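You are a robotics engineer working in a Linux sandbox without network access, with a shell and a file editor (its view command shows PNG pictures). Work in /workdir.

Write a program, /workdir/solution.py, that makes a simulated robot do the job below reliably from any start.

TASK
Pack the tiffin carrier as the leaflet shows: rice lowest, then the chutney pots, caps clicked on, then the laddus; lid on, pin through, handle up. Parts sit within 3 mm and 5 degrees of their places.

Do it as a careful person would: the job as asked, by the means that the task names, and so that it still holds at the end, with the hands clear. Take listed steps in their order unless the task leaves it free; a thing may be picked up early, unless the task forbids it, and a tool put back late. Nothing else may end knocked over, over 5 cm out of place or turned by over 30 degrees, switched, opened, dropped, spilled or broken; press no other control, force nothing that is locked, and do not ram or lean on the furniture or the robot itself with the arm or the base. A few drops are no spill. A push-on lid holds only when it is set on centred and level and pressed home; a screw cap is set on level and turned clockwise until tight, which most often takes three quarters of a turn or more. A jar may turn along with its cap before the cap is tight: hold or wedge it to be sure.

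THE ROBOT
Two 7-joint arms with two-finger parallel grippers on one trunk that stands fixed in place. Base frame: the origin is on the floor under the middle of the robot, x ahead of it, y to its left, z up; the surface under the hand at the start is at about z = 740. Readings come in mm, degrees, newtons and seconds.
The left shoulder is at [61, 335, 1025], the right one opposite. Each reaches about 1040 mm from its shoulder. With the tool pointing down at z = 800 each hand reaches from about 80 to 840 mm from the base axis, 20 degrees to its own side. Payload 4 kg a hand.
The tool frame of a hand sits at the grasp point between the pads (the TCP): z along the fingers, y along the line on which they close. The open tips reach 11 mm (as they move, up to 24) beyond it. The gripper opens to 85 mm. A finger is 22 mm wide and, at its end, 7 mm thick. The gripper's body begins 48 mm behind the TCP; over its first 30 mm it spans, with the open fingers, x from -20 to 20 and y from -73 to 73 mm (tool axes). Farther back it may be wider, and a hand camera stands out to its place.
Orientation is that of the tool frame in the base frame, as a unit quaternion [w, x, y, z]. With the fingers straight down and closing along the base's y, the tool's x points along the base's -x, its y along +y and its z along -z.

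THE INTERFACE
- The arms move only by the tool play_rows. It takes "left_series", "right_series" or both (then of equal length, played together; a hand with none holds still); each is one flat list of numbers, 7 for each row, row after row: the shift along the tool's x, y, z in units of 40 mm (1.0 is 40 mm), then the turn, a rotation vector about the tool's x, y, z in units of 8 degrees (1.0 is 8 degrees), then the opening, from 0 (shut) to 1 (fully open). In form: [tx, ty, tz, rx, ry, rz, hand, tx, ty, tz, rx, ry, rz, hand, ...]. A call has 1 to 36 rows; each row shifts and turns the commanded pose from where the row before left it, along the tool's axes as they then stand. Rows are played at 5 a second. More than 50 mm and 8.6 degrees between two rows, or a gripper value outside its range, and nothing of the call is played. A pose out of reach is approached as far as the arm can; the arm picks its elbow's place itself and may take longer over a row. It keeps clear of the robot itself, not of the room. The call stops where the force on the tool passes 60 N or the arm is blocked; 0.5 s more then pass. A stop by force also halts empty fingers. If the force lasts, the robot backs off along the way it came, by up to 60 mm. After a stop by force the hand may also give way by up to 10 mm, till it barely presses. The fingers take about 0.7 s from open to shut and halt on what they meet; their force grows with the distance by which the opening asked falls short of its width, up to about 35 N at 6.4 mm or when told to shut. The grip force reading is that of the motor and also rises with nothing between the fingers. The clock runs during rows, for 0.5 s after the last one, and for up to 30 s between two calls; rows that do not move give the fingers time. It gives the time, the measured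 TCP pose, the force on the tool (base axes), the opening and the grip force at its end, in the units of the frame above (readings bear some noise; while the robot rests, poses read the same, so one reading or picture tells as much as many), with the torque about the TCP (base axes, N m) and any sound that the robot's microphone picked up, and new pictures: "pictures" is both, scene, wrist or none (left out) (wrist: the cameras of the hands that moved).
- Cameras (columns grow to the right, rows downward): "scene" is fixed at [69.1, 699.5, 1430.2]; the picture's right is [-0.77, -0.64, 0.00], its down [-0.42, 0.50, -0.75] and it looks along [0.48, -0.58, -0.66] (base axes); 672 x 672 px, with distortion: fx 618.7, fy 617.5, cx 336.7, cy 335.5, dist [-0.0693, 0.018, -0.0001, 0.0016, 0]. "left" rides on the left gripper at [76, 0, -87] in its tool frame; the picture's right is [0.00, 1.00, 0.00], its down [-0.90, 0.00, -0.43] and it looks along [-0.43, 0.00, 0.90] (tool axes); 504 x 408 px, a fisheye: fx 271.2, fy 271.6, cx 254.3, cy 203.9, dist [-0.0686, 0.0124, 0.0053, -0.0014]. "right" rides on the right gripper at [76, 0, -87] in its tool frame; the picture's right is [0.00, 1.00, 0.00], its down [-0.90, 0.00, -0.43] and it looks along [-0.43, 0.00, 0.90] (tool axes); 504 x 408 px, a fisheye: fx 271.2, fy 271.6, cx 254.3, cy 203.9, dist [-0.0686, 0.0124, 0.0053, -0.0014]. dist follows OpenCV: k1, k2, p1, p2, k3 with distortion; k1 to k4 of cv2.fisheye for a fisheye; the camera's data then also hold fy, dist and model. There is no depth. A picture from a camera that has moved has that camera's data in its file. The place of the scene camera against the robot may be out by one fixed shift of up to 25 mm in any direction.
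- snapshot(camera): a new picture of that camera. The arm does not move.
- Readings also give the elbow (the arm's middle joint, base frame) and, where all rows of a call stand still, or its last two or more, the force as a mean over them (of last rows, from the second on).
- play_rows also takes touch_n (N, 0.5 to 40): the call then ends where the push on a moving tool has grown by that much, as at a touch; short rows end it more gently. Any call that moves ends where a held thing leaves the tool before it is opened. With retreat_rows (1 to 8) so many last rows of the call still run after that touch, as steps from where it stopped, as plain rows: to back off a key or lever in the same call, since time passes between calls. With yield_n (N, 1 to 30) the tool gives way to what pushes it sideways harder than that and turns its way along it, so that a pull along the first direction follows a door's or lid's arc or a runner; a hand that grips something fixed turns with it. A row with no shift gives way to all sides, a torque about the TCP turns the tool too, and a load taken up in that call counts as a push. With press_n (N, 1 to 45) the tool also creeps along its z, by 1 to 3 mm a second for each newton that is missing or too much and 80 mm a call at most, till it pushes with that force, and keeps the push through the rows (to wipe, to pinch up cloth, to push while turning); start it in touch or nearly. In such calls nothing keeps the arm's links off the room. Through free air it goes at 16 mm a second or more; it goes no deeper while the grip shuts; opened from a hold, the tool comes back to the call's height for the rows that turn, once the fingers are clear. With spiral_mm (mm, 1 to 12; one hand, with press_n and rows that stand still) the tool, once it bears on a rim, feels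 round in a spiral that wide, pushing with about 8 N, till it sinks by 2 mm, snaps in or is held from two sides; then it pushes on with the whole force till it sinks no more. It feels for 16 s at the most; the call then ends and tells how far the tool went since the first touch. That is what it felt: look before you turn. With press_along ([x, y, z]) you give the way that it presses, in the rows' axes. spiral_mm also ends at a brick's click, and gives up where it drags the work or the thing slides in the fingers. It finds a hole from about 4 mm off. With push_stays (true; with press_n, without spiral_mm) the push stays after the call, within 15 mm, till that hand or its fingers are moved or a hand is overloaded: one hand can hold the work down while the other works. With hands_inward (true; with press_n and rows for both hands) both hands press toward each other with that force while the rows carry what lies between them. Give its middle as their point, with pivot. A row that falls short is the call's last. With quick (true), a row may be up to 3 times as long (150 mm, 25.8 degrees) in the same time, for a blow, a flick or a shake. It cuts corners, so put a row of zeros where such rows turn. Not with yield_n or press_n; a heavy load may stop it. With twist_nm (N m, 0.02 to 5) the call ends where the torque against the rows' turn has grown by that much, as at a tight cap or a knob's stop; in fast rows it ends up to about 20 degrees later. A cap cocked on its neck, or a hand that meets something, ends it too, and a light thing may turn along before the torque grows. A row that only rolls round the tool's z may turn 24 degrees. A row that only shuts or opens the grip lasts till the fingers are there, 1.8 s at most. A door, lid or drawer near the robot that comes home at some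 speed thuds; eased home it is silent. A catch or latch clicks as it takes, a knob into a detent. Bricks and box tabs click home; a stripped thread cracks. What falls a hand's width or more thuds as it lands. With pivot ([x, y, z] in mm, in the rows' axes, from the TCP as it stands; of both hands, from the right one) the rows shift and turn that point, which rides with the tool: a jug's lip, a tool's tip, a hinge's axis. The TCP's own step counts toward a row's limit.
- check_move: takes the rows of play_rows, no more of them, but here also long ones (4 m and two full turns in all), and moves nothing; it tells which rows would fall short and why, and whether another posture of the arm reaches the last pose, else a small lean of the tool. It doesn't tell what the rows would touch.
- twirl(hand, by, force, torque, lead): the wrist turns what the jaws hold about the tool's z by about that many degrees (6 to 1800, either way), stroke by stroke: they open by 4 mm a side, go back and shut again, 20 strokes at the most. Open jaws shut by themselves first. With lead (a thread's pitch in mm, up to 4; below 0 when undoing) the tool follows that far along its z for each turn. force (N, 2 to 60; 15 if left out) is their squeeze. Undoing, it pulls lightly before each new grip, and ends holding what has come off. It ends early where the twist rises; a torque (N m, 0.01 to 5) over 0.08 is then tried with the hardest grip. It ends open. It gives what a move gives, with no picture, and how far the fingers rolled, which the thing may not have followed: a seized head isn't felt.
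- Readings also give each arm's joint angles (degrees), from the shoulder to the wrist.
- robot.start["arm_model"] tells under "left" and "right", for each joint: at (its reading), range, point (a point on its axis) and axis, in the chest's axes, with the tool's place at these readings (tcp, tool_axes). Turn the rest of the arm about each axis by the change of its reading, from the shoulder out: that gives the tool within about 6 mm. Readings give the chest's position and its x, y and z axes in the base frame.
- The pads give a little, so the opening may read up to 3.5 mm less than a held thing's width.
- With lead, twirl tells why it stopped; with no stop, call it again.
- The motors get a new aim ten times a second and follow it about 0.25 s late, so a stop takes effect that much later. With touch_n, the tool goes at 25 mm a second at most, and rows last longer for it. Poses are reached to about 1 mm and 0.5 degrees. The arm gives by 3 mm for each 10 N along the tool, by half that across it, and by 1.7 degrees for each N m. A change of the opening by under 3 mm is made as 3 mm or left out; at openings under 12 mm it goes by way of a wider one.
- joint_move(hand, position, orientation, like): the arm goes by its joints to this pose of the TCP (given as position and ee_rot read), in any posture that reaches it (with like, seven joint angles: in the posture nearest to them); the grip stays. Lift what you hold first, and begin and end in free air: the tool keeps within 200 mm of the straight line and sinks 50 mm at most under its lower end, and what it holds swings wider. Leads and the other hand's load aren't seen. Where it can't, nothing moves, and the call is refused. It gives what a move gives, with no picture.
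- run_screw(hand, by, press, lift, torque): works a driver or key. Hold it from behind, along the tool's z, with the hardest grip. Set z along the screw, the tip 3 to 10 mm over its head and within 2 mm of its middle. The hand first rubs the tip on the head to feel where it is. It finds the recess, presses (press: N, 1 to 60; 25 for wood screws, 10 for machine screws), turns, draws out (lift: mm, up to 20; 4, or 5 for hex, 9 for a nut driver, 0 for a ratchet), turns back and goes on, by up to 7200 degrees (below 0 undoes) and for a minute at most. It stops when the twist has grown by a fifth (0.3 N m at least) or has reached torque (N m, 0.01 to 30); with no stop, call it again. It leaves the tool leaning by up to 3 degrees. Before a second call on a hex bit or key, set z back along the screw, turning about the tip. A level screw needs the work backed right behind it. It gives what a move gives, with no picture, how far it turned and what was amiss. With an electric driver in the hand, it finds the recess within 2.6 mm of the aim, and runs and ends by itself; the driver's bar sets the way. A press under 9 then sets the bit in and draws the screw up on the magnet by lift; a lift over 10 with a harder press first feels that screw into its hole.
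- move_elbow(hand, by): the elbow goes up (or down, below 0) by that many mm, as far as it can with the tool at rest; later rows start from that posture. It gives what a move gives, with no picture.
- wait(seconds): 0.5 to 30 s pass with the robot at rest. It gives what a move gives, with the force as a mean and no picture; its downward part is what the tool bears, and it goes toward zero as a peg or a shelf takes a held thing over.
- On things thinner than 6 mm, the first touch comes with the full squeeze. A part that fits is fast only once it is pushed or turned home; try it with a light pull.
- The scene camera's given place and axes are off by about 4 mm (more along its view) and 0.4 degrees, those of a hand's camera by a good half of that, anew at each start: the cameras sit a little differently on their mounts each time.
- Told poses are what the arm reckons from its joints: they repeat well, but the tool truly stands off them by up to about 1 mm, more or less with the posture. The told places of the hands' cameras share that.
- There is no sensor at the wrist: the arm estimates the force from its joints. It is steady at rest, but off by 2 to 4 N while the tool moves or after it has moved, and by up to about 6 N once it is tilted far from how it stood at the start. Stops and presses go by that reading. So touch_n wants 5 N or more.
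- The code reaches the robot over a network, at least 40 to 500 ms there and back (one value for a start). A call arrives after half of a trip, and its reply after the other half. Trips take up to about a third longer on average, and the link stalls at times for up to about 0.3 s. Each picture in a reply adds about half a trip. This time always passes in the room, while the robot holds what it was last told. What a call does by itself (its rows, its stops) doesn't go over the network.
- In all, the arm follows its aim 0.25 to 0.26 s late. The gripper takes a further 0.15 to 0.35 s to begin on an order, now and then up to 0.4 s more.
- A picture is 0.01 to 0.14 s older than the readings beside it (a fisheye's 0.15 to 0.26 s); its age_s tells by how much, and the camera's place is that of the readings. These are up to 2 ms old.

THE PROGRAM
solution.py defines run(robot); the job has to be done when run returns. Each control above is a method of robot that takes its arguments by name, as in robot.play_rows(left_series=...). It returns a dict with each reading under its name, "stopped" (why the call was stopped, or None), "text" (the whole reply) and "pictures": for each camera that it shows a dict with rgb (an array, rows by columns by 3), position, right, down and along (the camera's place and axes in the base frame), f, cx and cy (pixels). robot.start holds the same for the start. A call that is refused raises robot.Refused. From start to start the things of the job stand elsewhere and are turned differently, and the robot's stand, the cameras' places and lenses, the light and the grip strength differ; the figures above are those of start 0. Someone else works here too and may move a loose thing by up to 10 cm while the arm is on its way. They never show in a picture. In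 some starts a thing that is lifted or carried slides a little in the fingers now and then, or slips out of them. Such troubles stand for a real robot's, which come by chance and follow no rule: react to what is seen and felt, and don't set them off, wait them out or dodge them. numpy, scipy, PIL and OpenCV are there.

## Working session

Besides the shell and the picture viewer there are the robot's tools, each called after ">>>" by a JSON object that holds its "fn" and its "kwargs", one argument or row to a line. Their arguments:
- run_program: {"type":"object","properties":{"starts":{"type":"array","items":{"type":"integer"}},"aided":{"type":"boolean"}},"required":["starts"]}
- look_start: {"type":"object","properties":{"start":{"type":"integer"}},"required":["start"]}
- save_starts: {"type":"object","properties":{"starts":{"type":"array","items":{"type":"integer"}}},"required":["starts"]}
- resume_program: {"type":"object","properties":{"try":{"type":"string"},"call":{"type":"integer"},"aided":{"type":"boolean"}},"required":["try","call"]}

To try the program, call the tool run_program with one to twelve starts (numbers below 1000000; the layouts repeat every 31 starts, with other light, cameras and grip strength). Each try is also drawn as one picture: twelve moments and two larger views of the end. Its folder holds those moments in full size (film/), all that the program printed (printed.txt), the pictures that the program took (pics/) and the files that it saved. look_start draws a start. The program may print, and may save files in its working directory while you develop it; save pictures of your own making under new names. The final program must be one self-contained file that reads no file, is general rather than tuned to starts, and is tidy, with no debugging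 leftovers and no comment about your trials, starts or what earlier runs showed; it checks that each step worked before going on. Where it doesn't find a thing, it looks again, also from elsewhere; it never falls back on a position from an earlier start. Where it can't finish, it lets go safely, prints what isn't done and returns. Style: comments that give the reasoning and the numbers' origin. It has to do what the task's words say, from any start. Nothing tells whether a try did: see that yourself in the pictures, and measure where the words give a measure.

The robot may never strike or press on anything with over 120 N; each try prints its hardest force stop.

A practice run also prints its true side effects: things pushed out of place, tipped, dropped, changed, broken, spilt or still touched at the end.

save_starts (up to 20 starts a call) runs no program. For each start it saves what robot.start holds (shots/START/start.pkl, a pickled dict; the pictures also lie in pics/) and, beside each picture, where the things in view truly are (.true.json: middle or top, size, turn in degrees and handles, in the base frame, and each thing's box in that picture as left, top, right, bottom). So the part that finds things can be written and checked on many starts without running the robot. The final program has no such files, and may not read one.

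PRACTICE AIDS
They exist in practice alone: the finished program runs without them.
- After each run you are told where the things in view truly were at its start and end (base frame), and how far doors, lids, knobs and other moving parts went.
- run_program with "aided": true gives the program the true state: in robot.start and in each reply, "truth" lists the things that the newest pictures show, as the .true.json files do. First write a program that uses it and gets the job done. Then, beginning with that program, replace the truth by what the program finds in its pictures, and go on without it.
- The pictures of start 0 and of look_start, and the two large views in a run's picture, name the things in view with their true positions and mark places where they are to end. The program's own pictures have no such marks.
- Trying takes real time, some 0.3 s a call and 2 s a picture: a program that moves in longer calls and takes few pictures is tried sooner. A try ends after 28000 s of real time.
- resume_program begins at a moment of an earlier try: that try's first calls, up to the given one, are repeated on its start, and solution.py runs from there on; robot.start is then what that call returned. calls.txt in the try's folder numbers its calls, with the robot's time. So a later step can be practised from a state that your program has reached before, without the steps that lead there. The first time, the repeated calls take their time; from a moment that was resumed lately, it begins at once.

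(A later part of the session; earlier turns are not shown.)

```bash
cd /workdir/dev; cat s1.py s2.py
```

```text
"""Packs the tiffin carrier in the leaflet's order.

Lengths are in mm, angles in degrees. "Frame axes" have their origin on the
table under the middle of the carrier's frame, x through the two uprights and
y towards the side on which the handle lies folded.
"""
from collections import Counter, namedtuple
from functools import cached_property, lru_cache, partial
from itertools import combinations, product

import cv2
import numpy as np
from scipy.optimize import least_squares
from scipy.spatial.distance import cdist
from scipy.spatial.transform import Rotation

TABLE = 740.0
X, Y, Z = np.eye(3)


class Trouble(Exception):
    """A step could not be done."""


# ---------------------------------------------------------------- geometry

def unit(v):
    v = np.asarray(v, float)
    return v / (np.linalg.norm(v, axis=-1, keepdims=True) + 1e-12)


def turn(axis, degrees):
    return cv2.Rodrigues(np.radians(degrees) * np.asarray(axis, float))[0]


def turn_vector(matrix):
    return np.degrees(Rotation.from_matrix(matrix).as_rotvec())


def angle_between(a, b):
    return float(np.degrees(np.arccos(np.clip(np.dot(a, b), -1, 1))))


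def heading(v):
    return float(np.degrees(np.arctan2(v[1], v[0])))


def polar(radius, degrees, z=0.0):
    a = np.radians(degrees)
    return np.stack(np.broadcast_arrays(radius * np.cos(a), radius * np.sin(a), z), -1).astype(float)


def wrap(degrees):
    return (degrees + 180.0) % 360.0 - 180.0


def flat(v):
    return np.asarray(v, float) * (1, 1, 0)


def apart(a, b):
    """Distance as seen from above."""
    return float(np.hypot(a[0] - b[0], a[1] - b[1]))


def at_height(p, z):
    return np.array([p[0], p[1], z], float)


class Pose:
    """A place p and axes R (columns)."""

    def __init__(self, p, R=np.eye(3)):
        self.p, self.R = np.array(p, float), np.array(R, float)

    @property
    def yaw(self):
        return heading(self.R[:, 0])

    def out(self, local):
        return np.asarray(local, float) @ self.R.T + self.p

    def into(self, points):
        return (np.asarray(points, float) - self.p) @ self.R

    def __matmul__(self, other):
        return Pose(self.out(other.p), self.R @ other.R)

    def inverse(self):
        return Pose(-self.p @ self.R, self.R.T)

    def moved(self, shift):
        return Pose(self.p + shift, self.R)

    def lifted_to(self, z):
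        return Pose(at_height(self.p, z), self.R)


def standing(p, yaw=0.0):
    return Pose(p, turn(Z, yaw))


DOWN = np.diag([-1.0, 1.0, -1.0])  # the tool pointing down, its camera on the -x side


def pointing_down(yaw, lean=0.0):
    """Tool axes with the camera on the side opposite to `yaw`.

    A positive lean tips the fingers about their closing line towards `yaw`,
    so the pads stay upright and the wrist goes over to the camera's side.
    """
    return turn(Z, yaw) @ turn(Y, -lean) @ DOWN


def yaw_and_tilt(R):
    """Splits tool axes into turn(Z, yaw) @ turn(tilt) @ DOWN, with a level tilt vector."""
    tilt = unit((R[1, 2], -R[0, 2], 0)) * angle_between(R[:, 2], -Z)
    yaw = heading(-(turn(tilt, -1) @ R)[:, 0])
    return yaw, turn(Z, -yaw) @ tilt


# ------------------------------------------------------------ hand's shape

def tip_reach(width):
    """How far the finger tips stand beyond the TCP: 11 mm open, 24 mm shut.

    Each finger swings on a 57 mm link, which is upright at an opening of 10 mm.
    """
    return -32.6 + np.sqrt(57.15 ** 2 - (width / 2 - 5.1) ** 2)


def tips_at(point, R, width):
    """The tool's pose that has the middle of the finger tips at the point."""
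    return Pose(point - R[:, 2] * tip_reach(width), R)


@lru_cache(None)
def hand_blocks(width):
    """The hand as blocks in tool axes, each its middle and three half edges.

    The sizes were measured in pictures of one hand taken by the other.
    """
    w, tip = width / 2, tip_reach(width)
    boxes = [((0, w + 3.5, tip - 18.75), (11, 3.5, 18.75)),  # pad
             ((0, w + 9.5, tip - 21), (8, 2.5, 17)),         # its backing
             ((0, 0, -62), (19, 32, 14)),                    # palm
             ((0, 0, -86), (19, 42, 14)),
             ((-44, 0, -103), (12, 17, 19)),                 # block opposite the camera
             ((83, 0, -99), (18, 16, 17)),                   # camera
             ((56, 0, -153), (20, 46, 13))]                  # housing above it
    blocks = [np.vstack([middle, np.diag(half)]) for middle, half in boxes]
    joint, knuckle = np.array([0, w + 7.6, tip - 43.7]), np.array([0, w + 26, tip - 51])
    crank = np.array([0, np.interp(width, (0, 17, 47, 85), (52.5, 56, 61, 64.5)),
                      np.interp(width, (0, 17, 47, 85), (-61, -65, -74, -86))])
    for a, b, half in (((0, 12.7, -80), joint, 19.5), (joint, knuckle, 13.5), (knuckle, crank, 13.5)):
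        along = unit(b - a)  # the finger's links are 13 mm thick
        blocks.append(np.array([(a + b) / 2, half * X, (b - a) / 2 + 4 * along, 6.5 * np.cross(X, along)]))
    return blocks + [b * (1, -1, 1) for b in blocks if b[0, 1] > 0]


@lru_cache(None)
def hand_balls(width):
    """The hand as rows of x, y, z and a radius: its blocks' surfaces, and the wrist."""
    balls = [(0, 0, -z, 39) for z in range(135, 290, 25)]
    for block in hand_blocks(width):
        steps = [np.linspace(-1, 1, 2 + int(np.linalg.norm(half) / 6)) for half in block[1:]]
        balls += [(*(block[0] + np.dot(s, block[1:])), 0) for s in product(*steps) if np.abs(s).max() == 1]
    return np.array(balls)


def placed(pose, balls):
    return np.column_stack([pose.out(balls[:, :3]), balls[:, 3]])


def clearance(balls, obstacles):
    """The least gap, up to 20, between balls and obstacles.

    An obstacle is made of upright posts: rows of x, y, the top's height and a radius.
    """
    least, low = 20.0, balls[:, 2] - balls[:, 3]
    for posts in obstacles:
        middle = posts[:, :2].mean(0)
        extent = (np.linalg.norm(posts[:, :2] - middle, axis=1) + posts[:, 3]).max() + least
        near = balls[(low < posts[:, 2].max() + least)
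                     & (np.linalg.norm(balls[:, :2] - middle, axis=1) - balls[:, 3] < extent)]
        if len(near):
            side, over = cdist(near[:, :2], posts[:, :2]) - posts[:, 3], near[:, 2:3] - posts[:, 2]
            gaps = np.where((side > 0) & (over > 0), np.sqrt(side * side + over * over), np.maximum(side, over))
            least = min(least, (gaps - near[:, 3:]).min())
    return float(least)


# -------------------------------------------------------------------- arms

UPPER_ARM, FOREARM, WRIST_TO_TCP = 420.8, 314.3, 309.2  # from the arm model's joint points
ROW_MM, ROW_DEGREES, FULL_OPENING = 40.0, 8.0, 85.0     # units of play_rows
CRUISE = TABLE + 280  # here a held tier, 53 mm under the TCP, passes 20 mm over the frame


class Arm:
    """One arm, moved along straight legs with its elbow up."""

    def __init__(self, rig, name):
        self.rig, self.name = rig, name
        self.side = 1 if name == "left" else -1
        chest = np.array(rig.reading["chest position"], float)
        first, second = rig.reading["arm_model"][name]["point"][:2]
        self.shoulder = chest + at_height(first, second[2])
        self.opening = FULL_OPENING  # as commanded
        self.pivot = np.zeros(3)     # the point, in tool axes, that keeps to straight lines
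        self.mount, self.mount_error = None, np.zeros(6)
        self.parking = self.station(40 * self.side, 400, 1130, -90 * self.side)

    def read(self, what):
        return self.rig.reading[f"{self.name}_{what}"]

    @property
    def pose(self):
        w, x, y, z = self.read("ee_rot")
        return Pose(self.read("position"), Rotation.from_quat([x, y, z, w]).as_matrix())

    @property
    def width(self):
        return float(self.read("grip_width"))

    def station(self, bearing, far, z, roll=0.0, lean=0.0):
        """A pose as seen from the shoulder; at a roll of 0 the camera is on the far side."""
        return Pose(at_height(self.shoulder + polar(far, bearing), z), pointing_down(bearing + 180 + roll, lean))

    def posture(self, pose):
        """The elbow-up posture for a pose."""
        to_wrist = pose.p - WRIST_TO_TCP * pose.R[:, 2] - self.shoulder
        far = np.linalg.norm(to_wrist)
        d = min(max(far, 150), UPPER_ARM + FOREARM - 1)
        pitch = np.arccos(to_wrist[2] / far) - np.arccos((UPPER_ARM ** 2 + d * d - FOREARM ** 2) / (2 * UPPER_ARM * d))
        upper = unit(flat(to_wrist)) * np.sin(pitch) + Z * np.cos(pitch)
        fore = unit(to_wrist * d / far - UPPER_ARM * upper)
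        return dict(far=far, bearing=heading(to_wrist), pitch=np.degrees(pitch), fore=fore,
                    elbow=angle_between(upper, fore), wrist=angle_between(fore, pose.R[:, 2]),
                    roll=-heading(fore @ pose.R))

    def reach(self, pose):
        """Margin, roughly in degrees, to a straight elbow and to the end of joint 6."""
        q = self.posture(pose)
        return min((722 - q["far"]) / 2, 110 - q["wrist"])

    def ease(self, pose):
        """Margin to all limits of the arm; a pose can be used from 0 up."""
        q = self.posture(pose)
        return min(self.reach(pose), (q["far"] - 300) / 2, q["wrist"] - 18,
                   156 - abs(q["roll"]), 80 - abs(self.side * q["bearing"] - 20))

    def drawn_in(self, pose):
        """The pose, drawn towards the shoulder as far as the arm's reach asks."""
        inward = unit(flat(self.shoulder - pose.p))
        for _ in range(12):
            margin = self.reach(pose)
            if margin > -0.2:
                break
            pose = pose.moved(inward * (0.5 - 2.2 * margin))
        return pose

    def balls(self, pose, width):
        """Hand, wrist joint and forearm at a pose, for `clearance`."""
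        wrist = pose.p - WRIST_TO_TCP * pose.R[:, 2]
        forearm = wrist - np.outer((0, 50, 100, 150), self.posture(pose)["fore"])
        return np.vstack([placed(pose, hand_balls(round(width))), np.column_stack([forearm, np.full(4, 55)])])

    def wound(self, pose):
        """The pose's yaw and tilt, the yaw counted so that joint 7 needn't cross its stop.

        The stop lies where the camera points back along the forearm.
        """
        q, (yaw, tilt) = self.posture(pose), yaw_and_tilt(pose.R)
        near = q["bearing"] + 180 - q["roll"]
        return np.array([near + wrap(yaw - near), *tilt])

    def legs(self, stops, step):
        """Poses through the stops, one for a row, with a gentle start and end of each leg.

        The tilt turns along with the yaw, which keeps a load level.
        """
        poses = []
        for a, b in zip(stops, stops[1:]):
            first, change = self.wound(a), self.wound(b) - self.wound(a)
            if abs(wrap(change[0])) < 10:
                change[0] = wrap(change[0])
            start, way = a.out(self.pivot), b.out(self.pivot) - a.out(self.pivot)
            count = int(np.ceil(max(np.linalg.norm(way) / step, np.linalg.norm(change) / 7.5, 1e-6)))
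            for share in np.cumsum([0.5] + [1.0] * (count - 1) + [0.5]) / count:
                yaw, *tilt = first + share * change
                R = turn(Z, yaw) @ turn(tilt, 1) @ DOWN
                poses.append(Pose(start + share * way - R @ self.pivot, R))
        return poses

    def ascent(self, pose, slant=False, top=CRUISE):
        """Poses from this one up to a height, upright or slanting with the tool, drawn in to stay in reach."""
        back = slant * flat(pose.R[:, 2]) / pose.R[2, 2]
        rise = max(top - pose.p[2], 0)
        heights = [h for h in (5, 15, *range(35, 300, 25)) if h < rise - 4] + [rise]
        return [pose] + [self.drawn_in(pose.moved(h * Z + max(h - 15, 0) * back)) for h in heights]

    def crossing(self, start, goal):
        return [self.drawn_in(p) for p in self.legs([start, goal], 36)[:-1]] + [goal]

    def play(self, poses, opening=None, still=0, **options):
        """Plays the poses, one a row. Returns whether that ended at a touch.

        Rows are counted from the measured pose, which takes out the arm's sag.
        """
        if opening is not None:
            self.opening = float(np.clip(opening, 0, FULL_OPENING))
        poses = list(poses)
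        poses += [poses[-1] if poses else self.pose] * still
        while poses:
            here, series = self.pose, []
            while poses and len(series) < 36 * 7:
                step = here.inverse() @ poses[0]
                row = np.concatenate([step.p / ROW_MM, turn_vector(step.R) / ROW_DEGREES])
                length = max(np.linalg.norm(row[:3]) / 1.2, np.linalg.norm(row[3:]) / 1.05)
                if length > 1:  # more than a row may take
                    row /= np.ceil(length)
                    here = here @ Pose(row[:3] * ROW_MM, turn(row[3:], ROW_DEGREES))
                else:
                    here = poses.pop(0)
                series += [*map(float, row), self.opening / FULL_OPENING]
            reply = self.rig.call("play_rows", **{f"{self.name}_series": series}, **options)
            if reply["stopped"] and "touch_n" in options and "as was asked" in reply["stopped"]:
                return True
            if reply["stopped"] or "out of reach" in reply["text"]:
                raise Trouble(f"the {self.name} arm was stopped: {reply['stopped'] or 'out of reach'}")
        return False

    def move(self, *stops, step=40.0, **options):
        return self.play(self.legs([self.pose, *stops], step), **options)

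    def feel(self, goal, step):
        """Moves until something is met, and returns whether it was.

        The force reading wanders by up to 4 N, so a touch must come twice at one place.
        """
        last = None
        while self.move(goal, step=step, touch_n=6, still=2):
            if last is not None and np.linalg.norm(self.pose.p - last) < 2:
                return True
            last = self.pose.p
        return False

    def travel(self, *stops, top=CRUISE, **options):
        """Rises, crosses to the first stop and goes on through the others.

        Two still rows end it, as a picture is up to 0.26 s older than its readings.
        """
        up = self.ascent(self.pose, top=top)
        self.play(up[1:] + self.crossing(up[-1], stops[0]) + list(stops[1:]), still=2, **options)
        # The arm spreads each roll over its joints, which swings the elbow aside; joint 3 shows how far.
        _, pitch, swing = self.read("joint angles")[:3]
        if abs(swing) > 25 and pitch > 10:
            self.rig.call("move_elbow", hand=self.name, by=150)

    def grip(self, opening):
        self.play([], opening, still=3)
        return self.width

    def park(self):
        """Rises from any posture and goes by the joints into the elbow-up one, beside the work."""
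        up = self.ascent(self.pose, top=1060)
        near = at_height(self.shoulder + 400 * unit(flat(up[-1].p - self.shoulder)), 1110)
        self.play(up[1:] + self.legs([up[-1], Pose(near, up[-1].R)], 40))
        q = self.posture(self.parking)
        like = [-self.side * q["bearing"], q["pitch"], 0, q["elbow"], 0, q["wrist"], self.side * q["roll"]]
        x, y, z, w = Rotation.from_matrix(self.parking.R).as_quat()
        self.rig.call("joint_move", hand=self.name, position=[float(v) for v in self.parking.p],
                      orientation=[float(v) for v in (w, x, y, z)], like=[float(v) for v in like])

    def viewpoint(self, point, R, z=CRUISE):
        """The pose that has the camera above the point, as far as the arm reaches."""
        return self.drawn_in(Pose(at_height(point - R @ self.mount, z), R))

    def look(self):
        picture = self.rig.call("snapshot", camera=self.name)["pictures"][self.name]
        if self.mount is None:
            self.mount = self.pose.into(picture["position"])
        return View(picture, self.pose, self.width, self.mount, self.mount_error)


class Rig:
    """The robot and its latest readings."""

    def __init__(self, robot):
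        self.robot, self.reading = robot, dict(robot.start)
        self.left, self.right = Arm(self, "left"), Arm(self, "right")
        self.arms = (self.right, self.left)

    def call(self, control, **arguments):
        try:
            reply = getattr(self.robot, control)(**arguments)
        except self.robot.Refused as refusal:
            raise Trouble(f"{control} was refused: {refusal}") from None
        self.reading.update(reply)
        return reply
```

```bash
cd /workdir/dev; cat s3.py s4.py
```

```text
# ----------------------------------------------------------------- cameras

# Colours as log(R/G) and log(B/G), less those of the table's green; measured on the things.
COLOURS = dict(table=(0, 0), grey=(0.29, 0.11), blue=(-0.4, 0.6), green=(-0.13, -0.6), rice=(0.4, -0.63),
               orange=(0.8, -1.2), red=(1.2, -0.2), wood=(0.68, -0.3))


class View:
    """A picture from a hand's fisheye camera, with the tool's pose and opening."""

    def __init__(self, picture, tool, width, mount, mount_error):
        self.rgb, self.tool, self.width = np.asarray(picture["rgb"]), tool, width
        u, _, vt = np.linalg.svd(np.array([picture[k] for k in ("right", "down", "along")], float).T)
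        # The camera's place is counted from the tool's, so that what is seen fits the arm's readings.
        self.told = Pose(tool.out(mount), u @ vt)
        self.focal = np.array([picture["f"], picture["fy"]], float)
        self.centre = np.array([picture["cx"], picture["cy"]], float)
        self.k = np.array(picture["dist"], float)
        self.edge_maps = {}
        self.correct(mount_error)

    def correct(self, error):
        """Puts the camera off its told pose by a shift and a turn in its own axes."""
        self.camera = self.told @ Pose(error[:3], turn(error[3:], 1))

    def lens(self, t2):
        k = self.k
        return 1 + t2 * (k[0] + t2 * (k[1] + t2 * (k[2] + t2 * k[3])))

    def project(self, points):
        q = self.camera.into(points)
        r = np.hypot(q[..., 0], q[..., 1]) + 1e-9
        t = np.minimum(np.arctan2(r, q[..., 2]), 1.5)
        return q[..., :2] * (t * self.lens(t * t) / r)[..., None] * self.focal + self.centre

    def hit(self, pixels, z):
        """Where the pixels' rays meet the level z."""
        d = (np.asarray(pixels, float) - self.centre) / self.focal
        t = bent = np.linalg.norm(d, axis=-1) + 1e-12
        for _ in range(8):
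            t = bent / self.lens(t * t)
        rays = np.concatenate([d * (np.sin(t) / bent)[..., None], np.cos(t)[..., None]], -1) @ self.camera.R.T
        return self.camera.p + rays * ((z - self.camera.p[2]) / np.minimum(rays[..., 2], -1e-3))[..., None]

    def blank(self, mask, points):
        """Clears the mask where the convex body with these corners is seen."""
        cv2.fillConvexPoly(mask, cv2.convexHull(np.int32(np.round(self.project(points)))), 0)

    @cached_property
    def shown(self):
        """1 where the picture shows the room, 0 on the hand and outside the lens's circle."""
        rows, columns = self.rgb.shape[:2]
        v, u = np.mgrid[:rows, :columns]
        mask = np.float32(np.hypot(u - columns / 2, v - rows / 2) < 0.545 * columns)
        mask[int(0.86 * rows):] = 0  # the palm
        mask[:2] = mask[:, :2] = mask[:, -2:] = 0
        corners = np.array(list(product((-1, 1), repeat=3)))
        for block in hand_blocks(round(self.width)):
            points = block[0] + corners @ block[1:]
            if points[:, 2].max() > -47:
                self.blank(mask, self.tool.out(points))
        return cv2.erode(mask, np.ones((3, 3)))

    def hide(self, points):
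        """Leaves the convex body with these corners out of all that follows."""
        self.blank(self.shown, points)
        self.edge_maps.clear()

    @cached_property
    def tones(self):
        """Per pixel log(R/G), log(B/G) and log(G), less those of the table's green.

        Taking the table as the zero removes the light's and the camera's cast.
        """
        logs = np.log(cv2.GaussianBlur(self.rgb.astype(np.float32), (0, 0), 0.6) + 6)
        tones = np.dstack([logs[..., 0] - logs[..., 1], logs[..., 2] - logs[..., 1], logs[..., 1]])
        sample = tones[(self.shown > 0) & (tones[..., 2] > 3.3)][::5]
        zero = np.array([-0.33, -0.19, 4.3])  # the table under white light
        for radius in (0.2, 0.12, 0.08, 0.08):
            near = sample[np.hypot(*(sample[:, :2] - zero[:2]).T) < radius]
            if len(near) > 200:
                zero = np.median(near, 0)
        return (tones - zero).astype(np.float32)

    @cached_property
    def shares(self):
        """For each colour, how surely (0 to 1) each pixel has it rather than another."""
        odds = {name: np.exp(-np.minimum(self.off(name) ** 2, 2) / 0.04) for name in COLOURS}
        total = sum(odds.values())
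        return {name: value / total for name, value in odds.items()}

    def off(self, colour):
        u, v = COLOURS[colour]
        return np.hypot(self.tones[..., 0] - u, self.tones[..., 1] - v)

    def edges(self, colour, blur):
        """Per pixel the edge's strength (up to 1) and doubled direction, as a vector.

        Doubling makes dark-to-light and light-to-dark alike, as mirroring
        steel needs, and lets a pattern's edges cancel. With a colour, only
        the borders of that colour count.
        """
        if (colour, blur) not in self.edge_maps:
            if blur:
                field = cv2.GaussianBlur(self.edges(colour, 0), (0, 0), blur) * np.hypot(1, blur / 1.3)
            else:
                image = self.tones
                if colour:
                    tint = np.float32(COLOURS[colour])
                    image = np.clip(image[..., :2] @ tint / (0.6 * tint @ tint), 0, 1) * 1.5
                dx, dy = (np.atleast_3d(cv2.Scharr(image, -1, *order, scale=1 / 32)) for order in ((1, 0), (0, 1)))
                field = np.dstack([(dx * dx - dy * dy).sum(2), 2 * (dx * dy).sum(2)])
                size = np.linalg.norm(field, axis=2) ** 0.5 + 1e-6
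                field *= (self.shown / size / (size + 0.2))[..., None]  # the table's mottling stays under 0.05
            self.edge_maps[colour, blur] = np.float32(field)
        return self.edge_maps[colour, blur]

    def sample(self, image, points):
        return values(image, self.project(points))


def values(image, pixels):
    """The image's values at an array of pixels; 0 outside."""
    shape = pixels.shape[:-1]
    found = cv2.remap(image, np.float32(pixels).reshape(-1, shape[-1], 2), None, cv2.INTER_LINEAR)
    return found.reshape(shape + image.shape[2:])


def level_grid(low, high, step, z):
    """Points of a level rectangle, indexed [x, y]."""
    xs, ys = (np.arange(low[i], high[i] + step / 2, step) for i in (0, 1))
    return np.stack(np.broadcast_arrays(xs[:, None], ys[None, :], z), -1)


def vertex(before, at, after):
    """Where the parabola through three samples peaks, from the middle one."""
    return np.clip(0.5 * (before - after) / np.minimum(before - 2 * at + after, -1e-9), -1, 1)


def calibrate(views):
    """Finds how a hand's camera sits off its told pose, and corrects the views.

    The table's mottling must lie at the same place from every side, so
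    patches of it are matched between the views. Returns None if too few match.
    """
    step, half, reach = 1.25, 16, 9
    middle = np.mean([v.tool.p for v in views], 0)
    grid = level_grid(middle - 300, middle + 300, step, TABLE)
    maps = []
    for v in views:
        tones = v.sample(v.tones, grid)
        plain = (np.hypot(tones[..., 0], tones[..., 1]) < 0.17) & (v.sample(v.shown, grid) > 0.99)
        grain = cv2.GaussianBlur(tones[..., 2], (0, 0), 0.9) - cv2.GaussianBlur(tones[..., 2], (0, 0), 4)
        maps.append((grain, cv2.blur(np.float32(plain), (2 * half + 9,) * 2) > 0.99))
    pairs, wide = [], half + reach
    for a, b in combinations(range(len(views)), 2):
        spots, shifted = [], []
        for i, j in product(range(wide, len(grid) - wide - 1, half), repeat=2):
            if not (maps[a][1][i, j] and maps[b][1][i, j]):
                continue
            fit = cv2.matchTemplate(maps[b][0][i - wide:i + wide + 1, j - wide:j + wide + 1],
                                    maps[a][0][i - half:i + half + 1, j - half:j + half + 1], cv2.TM_CCOEFF_NORMED)
            k, m = np.unravel_index(fit.argmax(), fit.shape)
            if fit[k, m] > 0.45 and 0 < k < 2 * reach and 0 < m < 2 * reach:
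                shift = np.array([k + vertex(*fit[k - 1:k + 2, m]), m + vertex(*fit[k, m - 1:m + 2]), reach]) - reach
                spots.append(grid[i, j])
                shifted.append(grid[i, j] + step * shift)
        if len(spots) >= 8:
            pairs.append([(views[n], views[n].project(p)) for n, p in ((a, spots), (b, shifted))])
    if len(pairs) < 3:
        return None

    def misfit(x):
        for v in views:
            v.correct(x[:6])
        gaps = []
        for pair in pairs:
            # The arm's own errors make the table seem to slope a little: x[6:], in mm per m.
            ends = [v.hit(px, TABLE + (v.hit(px, TABLE) - middle)[:, :2] @ x[6:] / 1000) for v, px in pair]
            # Gaps count in proportion to the cameras' height, or a lower camera would always fit better.
            height = np.mean([v.camera.p[2] for v, _ in pair]) - TABLE
            gaps.append((ends[0] - ends[1])[:, :2].ravel() * 350 / height * min(1, 5 / len(ends[0]) ** 0.5))
        # The mounts are out by some 2 mm and 0.25 degrees; that settles what the table leaves open.
        return np.concatenate([*gaps, x[:3] / 2, x[3:6] / 0.25, x[6:] / 1.5])

    fit = least_squares(misfit, np.zeros(8), loss="soft_l1", f_scale=0.4, bounds=(-8, 8))
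    misfit(fit.x)
    return fit.x[:6]


# ---------------------------------------------------------------- outlines

def edge(points, tangents, rounding=0.0, wall=0.0):
    """An outline's rows: point, tangent, radius of the rounding about it, height of a wall under it."""
    return np.column_stack([points, tangents, np.full((len(points), 2), (rounding, wall))])


def ring(radius, z, count, **shape):
    around = np.arange(count) * 360 / count
    return edge(polar(radius, around, z), polar(1, around + 90), **shape)


def rod(points, radius):
    along = unit(np.gradient(points, axis=0))
    return np.vstack([edge(points, along, radius), edge(points, -along, radius)])


def contour(outline, pose, camera):
    """The outline's points as seen from the camera's place, and their tangents."""
    points, tangents = pose.out(outline[:, :3]), outline[:, 3:6] @ pose.R.T
    rays = points - camera
    outward = unit(np.cross(rays, tangents))
    radius, wall = outline[:, 6:7], outline[:, 7:8]
    radius = radius / np.sqrt(np.maximum(1 - radius ** 2 / (rays ** 2).sum(1, keepdims=True), 0.1))
    return points + radius * outward - wall * pose.R[:, 2] * (outward @ pose.R[:, 2:] < 0), tangents


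def evidence(outline, colour, pose, views, moves=np.zeros((1, 6)), grain=0.0):
    """The summed edge strength along the outline for each small move, and how many points are in view.

    A move is a shift and a turn about the pose's place; `grain` blurs by that many mm.
    """
    total, count = np.zeros(len(moves)), 0
    for v in views:
        points, tangents = contour(outline, pose, v.camera.p)
        pixels = v.project(points)
        seen = values(v.shown, pixels) > 0.99
        if not seen.any():
            continue
        points, (x, y) = points[seen], unit(v.project(points + tangents) - pixels)[seen].T
        blur = grain * v.focal[0] / np.linalg.norm(points.mean(0) - v.camera.p)
        moved = points + moves[:, None, :3] + np.cross(np.radians(moves[:, None, 3:]), points - pose.p)
        found = v.sample(v.edges(colour, int(2 ** np.round(np.log2(blur + 1e-6)))), moved)
        total += found[..., 0] @ (y * y - x * x) - found[..., 1] @ (2 * x * y)
        count += len(points)
    return total, count


def fit_outline(outline, colour, pose, views, freedoms):
    """The pose that puts the outline on the pictures' edges, and their mean strength there.

    Each freedom is a move (see `evidence`) as large as may be needed. They
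    are tried on ever finer grids; a small cost keeps what isn't seen as it was.
    """
    freedoms = np.array(freedoms, float)
    across = (41, 15, 9, 5, 5)[len(freedoms) - 1]
    grid = np.array(list(product(np.linspace(-1, 1, across), repeat=len(freedoms))))
    lever = np.radians(np.linalg.norm(outline[:, :3], axis=1).mean() / 2)
    reach = np.linalg.norm(freedoms * (1, 1, 1, lever, lever, lever), axis=1).max()
    span, gone = 1.0, np.zeros(len(freedoms))
    while span * reach > 0.25:
        step = 2 * span / (across - 1)
        total, _ = evidence(outline, colour, pose, views, span * grid @ freedoms, 0.5 * step * reach)
        best = span * grid[np.argmax(total - ((gone + span * grid) ** 2).sum(1))]
        move = best @ freedoms
        pose, gone, span = Pose(pose.p + move[:3], turn(move[3:], 1) @ pose.R), gone + best, 1.3 * step
    total, count = evidence(outline, colour, pose, views)
    return pose, total[0] / max(count, len(outline) / 4)


def shifts(size, *axes):
    return [(*size * axis, 0, 0, 0) for axis in axes]


def turns(size, *axes):
    return [(0, 0, 0, *size * axis) for axis in axes]


# ------------------------------------------------------------------ things
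# All sizes were measured on the things, in pictures and by the fingers' opening.

FLOOR, PITCH = 2.6, 50.0   # the lowest tier's foot stands this high, each next one by PITCH higher
TIER_FLOOR = 6.4           # a tier's floor over its foot
FRAME_TOP, HOLE_Z, HINGE_Z, UPRIGHT_X = 207.0, 188.5, 200.5, 73.0
HANDLE_REACH, FOLDED, RAISED = 99.7, -10.0, 90.0
PIN_TIP, PIN_HEAD, PIN_SLOPE = 195.5, 8.3, 1.55  # tip from the head's middle, head's radius, slope as it lies


def handle_line(degrees, raised):
    """Points of the handle's arch in frame axes, the handle raised from level by an angle."""
    x, y, _ = polar(1, np.asarray(degrees, float)).T
    return np.outer(79 * x, X) + np.outer(HANDLE_REACH * y ** 0.71, turn(X, raised) @ Y) + HINGE_Z * Z


def handle_outline(raised):
    wire = np.concatenate([np.arange(1, 10, 1.5), np.arange(11, 68, 3)])
    return np.vstack([rod(handle_line(wire, raised), 1.9), rod(handle_line(180 - wire, raised), 1.9),
                      rod(handle_line(np.arange(74, 107, 4), raised), 5.5)])


def pin_outline():
    """The pin's origin is the middle of its head, its x towards the tip."""
    ends = [ring(PIN_HEAD - 0.5, x, 24)[:, (2, 0, 1, 5, 3, 4, 6, 7)] for x in (-12.5, 12.5)]
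    return np.vstack([rod(np.outer(np.linspace(-10, 10, 10), X), PIN_HEAD),
                      rod(np.outer(np.linspace(18, PIN_TIP - 4, 36), X), 2.4), *ends])


# `colour` fills the outline; `border` is the colour whose border the outline follows (None: any edge).
Kind = namedtuple("Kind", "count radius height outline colour border")
KINDS = {
    "frame": Kind(1, 71, 8, ring(71.7, 7.5, 96), None, None),
    "rice tier": Kind(1, 69, 55, ring(69.5, 54, 96), "rice", None),
    "lid": Kind(1, 69, 30, ring(69.6, 6.5, 96), None, None),
    "tier": Kind(2, 69, 55, ring(69.5, 54, 96), None, None),
    "laddu": Kind(4, 20.5, 40, ring(0, 22.3, 48, rounding=19.3), "orange", "orange"),
    "cap": Kind(3, 26.5, 11, ring(27, 11, 48, wall=10), "blue", "blue"),
    "red pot": Kind(1, 23, 30, ring(22.5, 29, 48), "red", "red"),
    "green pot": Kind(1, 23, 30, ring(22.5, 29, 48), "green", "green"),
    "white pot": Kind(1, 23, 30, ring(22.5, 29, 48), "grey", None),
    "pin": Kind(1, PIN_HEAD, PIN_HEAD, pin_outline(), "red", None),
}
SURE = 0.25  # mean edge strength: a true outline has 0.4 to 0.65, a chance one under 0.2


class Thing:
    """A loose thing; its pose is that of the middle of its foot."""

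    sure = SURE

    def __init__(self, name, pose):
        self.name, self.kind, self.pose = name, KINDS[name], pose
        self.shape = name.split()[-1]
        self.outline, self.strength = self.kind.outline, 0.0

    def fit(self, views, freedoms):
        """Moves the thing to where the views show it. Returns whether they do."""
        pose, self.strength = fit_outline(self.outline, self.kind.border, self.pose, views, freedoms)
        if self.strength > self.sure:
            self.pose = pose
        return self.strength > self.sure

    def refit(self, views, by):
        return self.fit(views, shifts(by, X, Y))

    def in_view(self, view, share=0.3):
        return view.sample(view.shown, contour(self.outline, self.pose, view.camera.p)[0]).mean() > share

    def locate(self, views):
        """Finds the whole pose from a rough place."""
        return self.refit(views, 8)

    def posts(self):
        steps = {"laddu": ((27, 20.5), (35, 16), (40, 9)), "lid": ((13, 69), (30, 14))}
        return placed(self.pose, np.array([(0, 0, *step) for step in
                                           steps.get(self.name, [(self.kind.height, self.kind.radius)])]))

    def underside(self):
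        """Balls, in the thing's own axes, that stand for it while it is carried."""
        return np.array([(*p, 0) for p in polar(self.kind.radius, np.arange(0, 360, 10))])

    def best_of(self, poses, views):
        self.pose = max(poses, key=lambda pose: evidence(self.outline, None, pose, views, grain=2)[0][0])


class Frame(Thing):
    """The carrier's frame with what is stacked in it: up to three tiers, then the lid."""

    sure = 0.22  # of an upright's rounded edges only the outer side shows

    def __init__(self, name, pose, stacked=0):
        super().__init__(name, pose)
        self.stack(stacked)

    def stack(self, stacked, raised=FOLDED):
        self.stacked, self.raised = stacked, raised
        top = KINDS[("frame", "tier", "tier", "tier", "lid")[stacked]]
        foot = FLOOR + PITCH * (stacked - 1) if stacked else 0
        self.rim, self.top = top.outline + np.eye(8)[2] * foot, foot + top.height
        heights = np.linspace(max(self.top, 100), FRAME_TOP - 5, 8)
        sides = [edge(np.outer(heights, Z) + (x * UPRIGHT_X, y * 9.7, 0), np.tile(s * Z, (8, 1)), 1.6)
                 for x, y, s in product((-1, 1), repeat=3)]
        # A tier may stand 2 mm off the middle, so only the frame's own parts tell its pose.
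        self.outline = np.vstack([handle_outline(raised), *sides, self.rim[:0 if stacked else None]])

    def refit(self, views, by):
        return self.fit(views, shifts(by, X, Y) + turns(0.8 * by, Z))

    def locate(self, views):
        middle = fit_outline(self.rim, None, self.pose, views, shifts(8, X, Y))[0].p
        self.best_of([standing(middle, yaw) for yaw in range(0, 360, 3)], views)
        return self.refit(views, 4)

    def posts(self):
        """The top tier is an open ring, so the fingers may go into it."""
        arch = handle_line(np.arange(1, 180, 2.5), self.raised)
        thick = np.where(np.abs(arch[:, :1]) < 28, 5.5, 2)
        rows = [np.hstack([arch + thick * Z, thick]),
                [(x * UPRIGHT_X, y, FRAME_TOP, 1.6) for x in (-1, 1) for y in np.linspace(-9.5, 9.5, 7)],
                [(*point, 1.2) for point in polar(68, np.arange(0, 360, 3), self.rim[0, 2] + 1)]]
        if self.stacked == 4:
            rows.append([(0, 0, self.top, 14), (0, 0, self.top - 18, 62)])
        return placed(self.pose, np.vstack(rows))


class Pin(Thing):
    """The locking pin, which may lie flat or with one end up on something."""

    @staticmethod
    def lying(p, yaw, slope=PIN_SLOPE, z=PIN_HEAD):
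        return Pose(at_height(p, TABLE + z), turn(Z, yaw) @ turn(Y, slope))

    @property
    def is_flat(self):
        return np.all(self.pose.out([0 * X, PIN_TIP * X])[:, 2] - TABLE < (PIN_HEAD + 3, 7))

    def refit(self, views, by):
        return self.fit(views, shifts(by, X, Y) + turns(0.5 * by, Z))

    def locate(self, views):
        self.best_of([self.lying(self.pose.p, yaw, s, 14) for yaw in range(0, 360, 2) for s in (3, -4)], views)
        for size in (8, 3):
            freedoms = shifts(size, X, Y, Z) + turns(size / 2, Z, self.pose.R[:, 1])
            self.pose = fit_outline(self.outline, None, self.pose, views, freedoms)[0]
        if self.is_flat:
            self.pose = self.lying(self.pose.p, self.pose.yaw)
        return self.refit(views, 3)

    def posts(self):
        line = self.pose.out(np.outer(np.arange(-6, PIN_TIP, 6), X))
        thick = np.where(np.arange(len(line))[:, None] < 3, PIN_HEAD + 1, 3)
        return np.hstack([line + thick * Z, thick])

    def underside(self):
        return np.array([(x, 0, 0, PIN_HEAD if x < 12 else 2.5) for x in np.arange(-6, PIN_TIP, 6)])


class TableMap:
    """The table seen from above, put together from several views."""

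    STEP = 3.0

    def __init__(self, views):
        self.views, self.levels = views, {}
        self.grid = level_grid((0, -1150), (1200, 900), self.STEP, TABLE)
        self.bare = self.level(0)["table"]
        self.on_table = np.zeros(self.bare.shape, np.uint8)
        cells = cv2.findNonZero(cv2.erode(np.uint8(self.bare > 0.5), self.disc(9)))
        if cells is None:
            raise Trouble("the table is not to be seen")
        cv2.fillConvexPoly(self.on_table, cv2.convexHull(cells), 1)

    def level(self, z):
        """For each colour, how surely each spot at a height has it. Slanting views count less."""
        z = 8 * round(z / 8)
        if z not in self.levels:
            points, total, weights = self.grid + z * Z, 0, 1e-3
            for v in self.views:
                pixels = v.project(points)
                weight = values(v.shown, pixels) * np.float32(unit(v.camera.p - points)[..., 2] - 0.45).clip(0)
                total, weights = total + weight * [values(v.shares[c], pixels) for c in COLOURS], weights + weight
            self.levels[z] = dict(zip(COLOURS, total / weights))
        return self.levels[z]

    def cells(self, points):
        """The map's index of each point."""
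        steps = np.round((points[..., :2] - self.grid[0, 0, :2]) / self.STEP).astype(int)
        return tuple(np.clip(steps[..., i], 0, self.bare.shape[i] - 1) for i in (0, 1))

    def disc(self, outer, inner=-1.0):
        cells = int(outer / self.STEP)
        far = self.STEP * np.hypot(*np.mgrid[-cells:cells + 1, -cells:cells + 1])
        return np.uint8((far <= outer) & (far > inner))

    def mean(self, image, outer, inner=-1.0):
        kernel = self.disc(outer, inner)
        return cv2.filter2D(image, -1, kernel / kernel.sum())

    def spots(self, thing):
        """Places where a patch of the thing's size and colour lies within bare table, best first."""
        kind, pin = thing.kind, thing.name == "pin"
        share = self.level(16 if pin else (thing.rim if thing.name == "frame" else thing.outline)[0, 2])
        inside = share[kind.colour] if kind.colour else 1 - share["table"]
        around = 1 - inside if pin else share["table"]
        match = self.mean(inside, 0.85 * kind.radius) * self.mean(around, kind.radius + 12, kind.radius + 3) ** 2
        peaks = (match * self.on_table > 0.12) & (match == cv2.dilate(match, self.disc(kind.radius + 6)))
        return [(self.grid[peaks][i], match[peaks][i]) for i in np.argsort(-match[peaks])[:kind.count + 6]]

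    def patch(self, image, least_width):
        """The cells of the largest patch on the table that is at least this wide, or None."""
        mask = cv2.morphologyEx(np.uint8(image * self.on_table > 0.6), cv2.MORPH_OPEN, np.ones([least_width // 3] * 2))
        count, labels, stats, _ = cv2.connectedComponentsWithStats(mask)
        return np.float32(self.grid[labels == 1 + stats[1:, 4].argmax()][:, :2]) if count > 1 else None

    def rest_posts(self, things):
        """The pin's rest: a board of 140 x 40 x 8 with notched blocks, 24 high, at its ends."""
        wood = sum(self.level(8)[colour] for colour in ("wood", "orange", "red"))
        for thing in things:
            if thing.shape != "pin":
                wood[np.linalg.norm(self.grid - thing.pose.p, axis=2) < thing.kind.radius + 8] = 0
        cells = self.patch(cv2.morphologyEx(wood, cv2.MORPH_CLOSE, self.disc(9)), 21)  # the pin may lie across it
        if cells is None:
            return np.zeros((0, 4))
        middle, sides, angle = cv2.minAreaRect(cells)
        rest = standing((*middle, TABLE), angle + 90 * (sides[1] > sides[0]))
        return placed(rest, np.array([(x, y, 25 if abs(x) > 50 else 8, 7) for x in range(-64, 65, 8) for y in (-14, 0, 14)]))

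    def leaflet_posts(self):
        """The leaflet: from its foot, the long side towards the robot, it rises at 61 degrees to 270 mm."""
        cells = self.patch(self.bare < 0.25, 45)
        if cells is None:
            return np.zeros((0, 4))
        corners = cv2.approxPolyDP(cv2.convexHull(cells), 6, True)[:, 0]
        a, b = min(zip(corners, np.roll(corners, 1, 0)),
                   key=lambda side: np.linalg.norm(side[0] + side[1]) / 2 - min(apart(*side), 350))
        leaflet = standing((*a, TABLE), heading(a - b) + 90)
        behind, along = ((cells - a) @ leaflet.R[:2, :2]).T
        foot = along[behind < 40]
        return placed(leaflet, np.array([(x, y, min(1.8 * x + 8, 275), 9) for x in range(6, 170, 12)
                                         for y in np.linspace(foot.min(), foot.max(), 36)]))


def find_things(table, wanted, stacked):
    """The wanted things (names with their counts) that the map's views show."""
    found = []
    for name in KINDS:
        make = {"frame": partial(Frame, stacked=stacked), "pin": Pin}.get(name, Thing)
        candidates = []
        for p, match in table.spots(make(name, standing(Z))) if wanted[name] else ():
            thing = make(name, standing(p))
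            # The pin alone may lie over another thing, but its head can't be the red pot.
            if all(apart(p, other.pose.p) > other.kind.radius + thing.kind.radius - 10 for other in found) \
                    and thing.locate(table.views):
                candidates.append((thing.strength * match ** 0.5, thing))
        for _, thing in sorted(candidates, key=lambda c: -c[0]):
            same = [other for other in found if other.name == name]
            if len(same) < wanted[name] and all(apart(thing.pose.p, o.pose.p) > 30 for o in same):
                found.append(thing)
    return found
```

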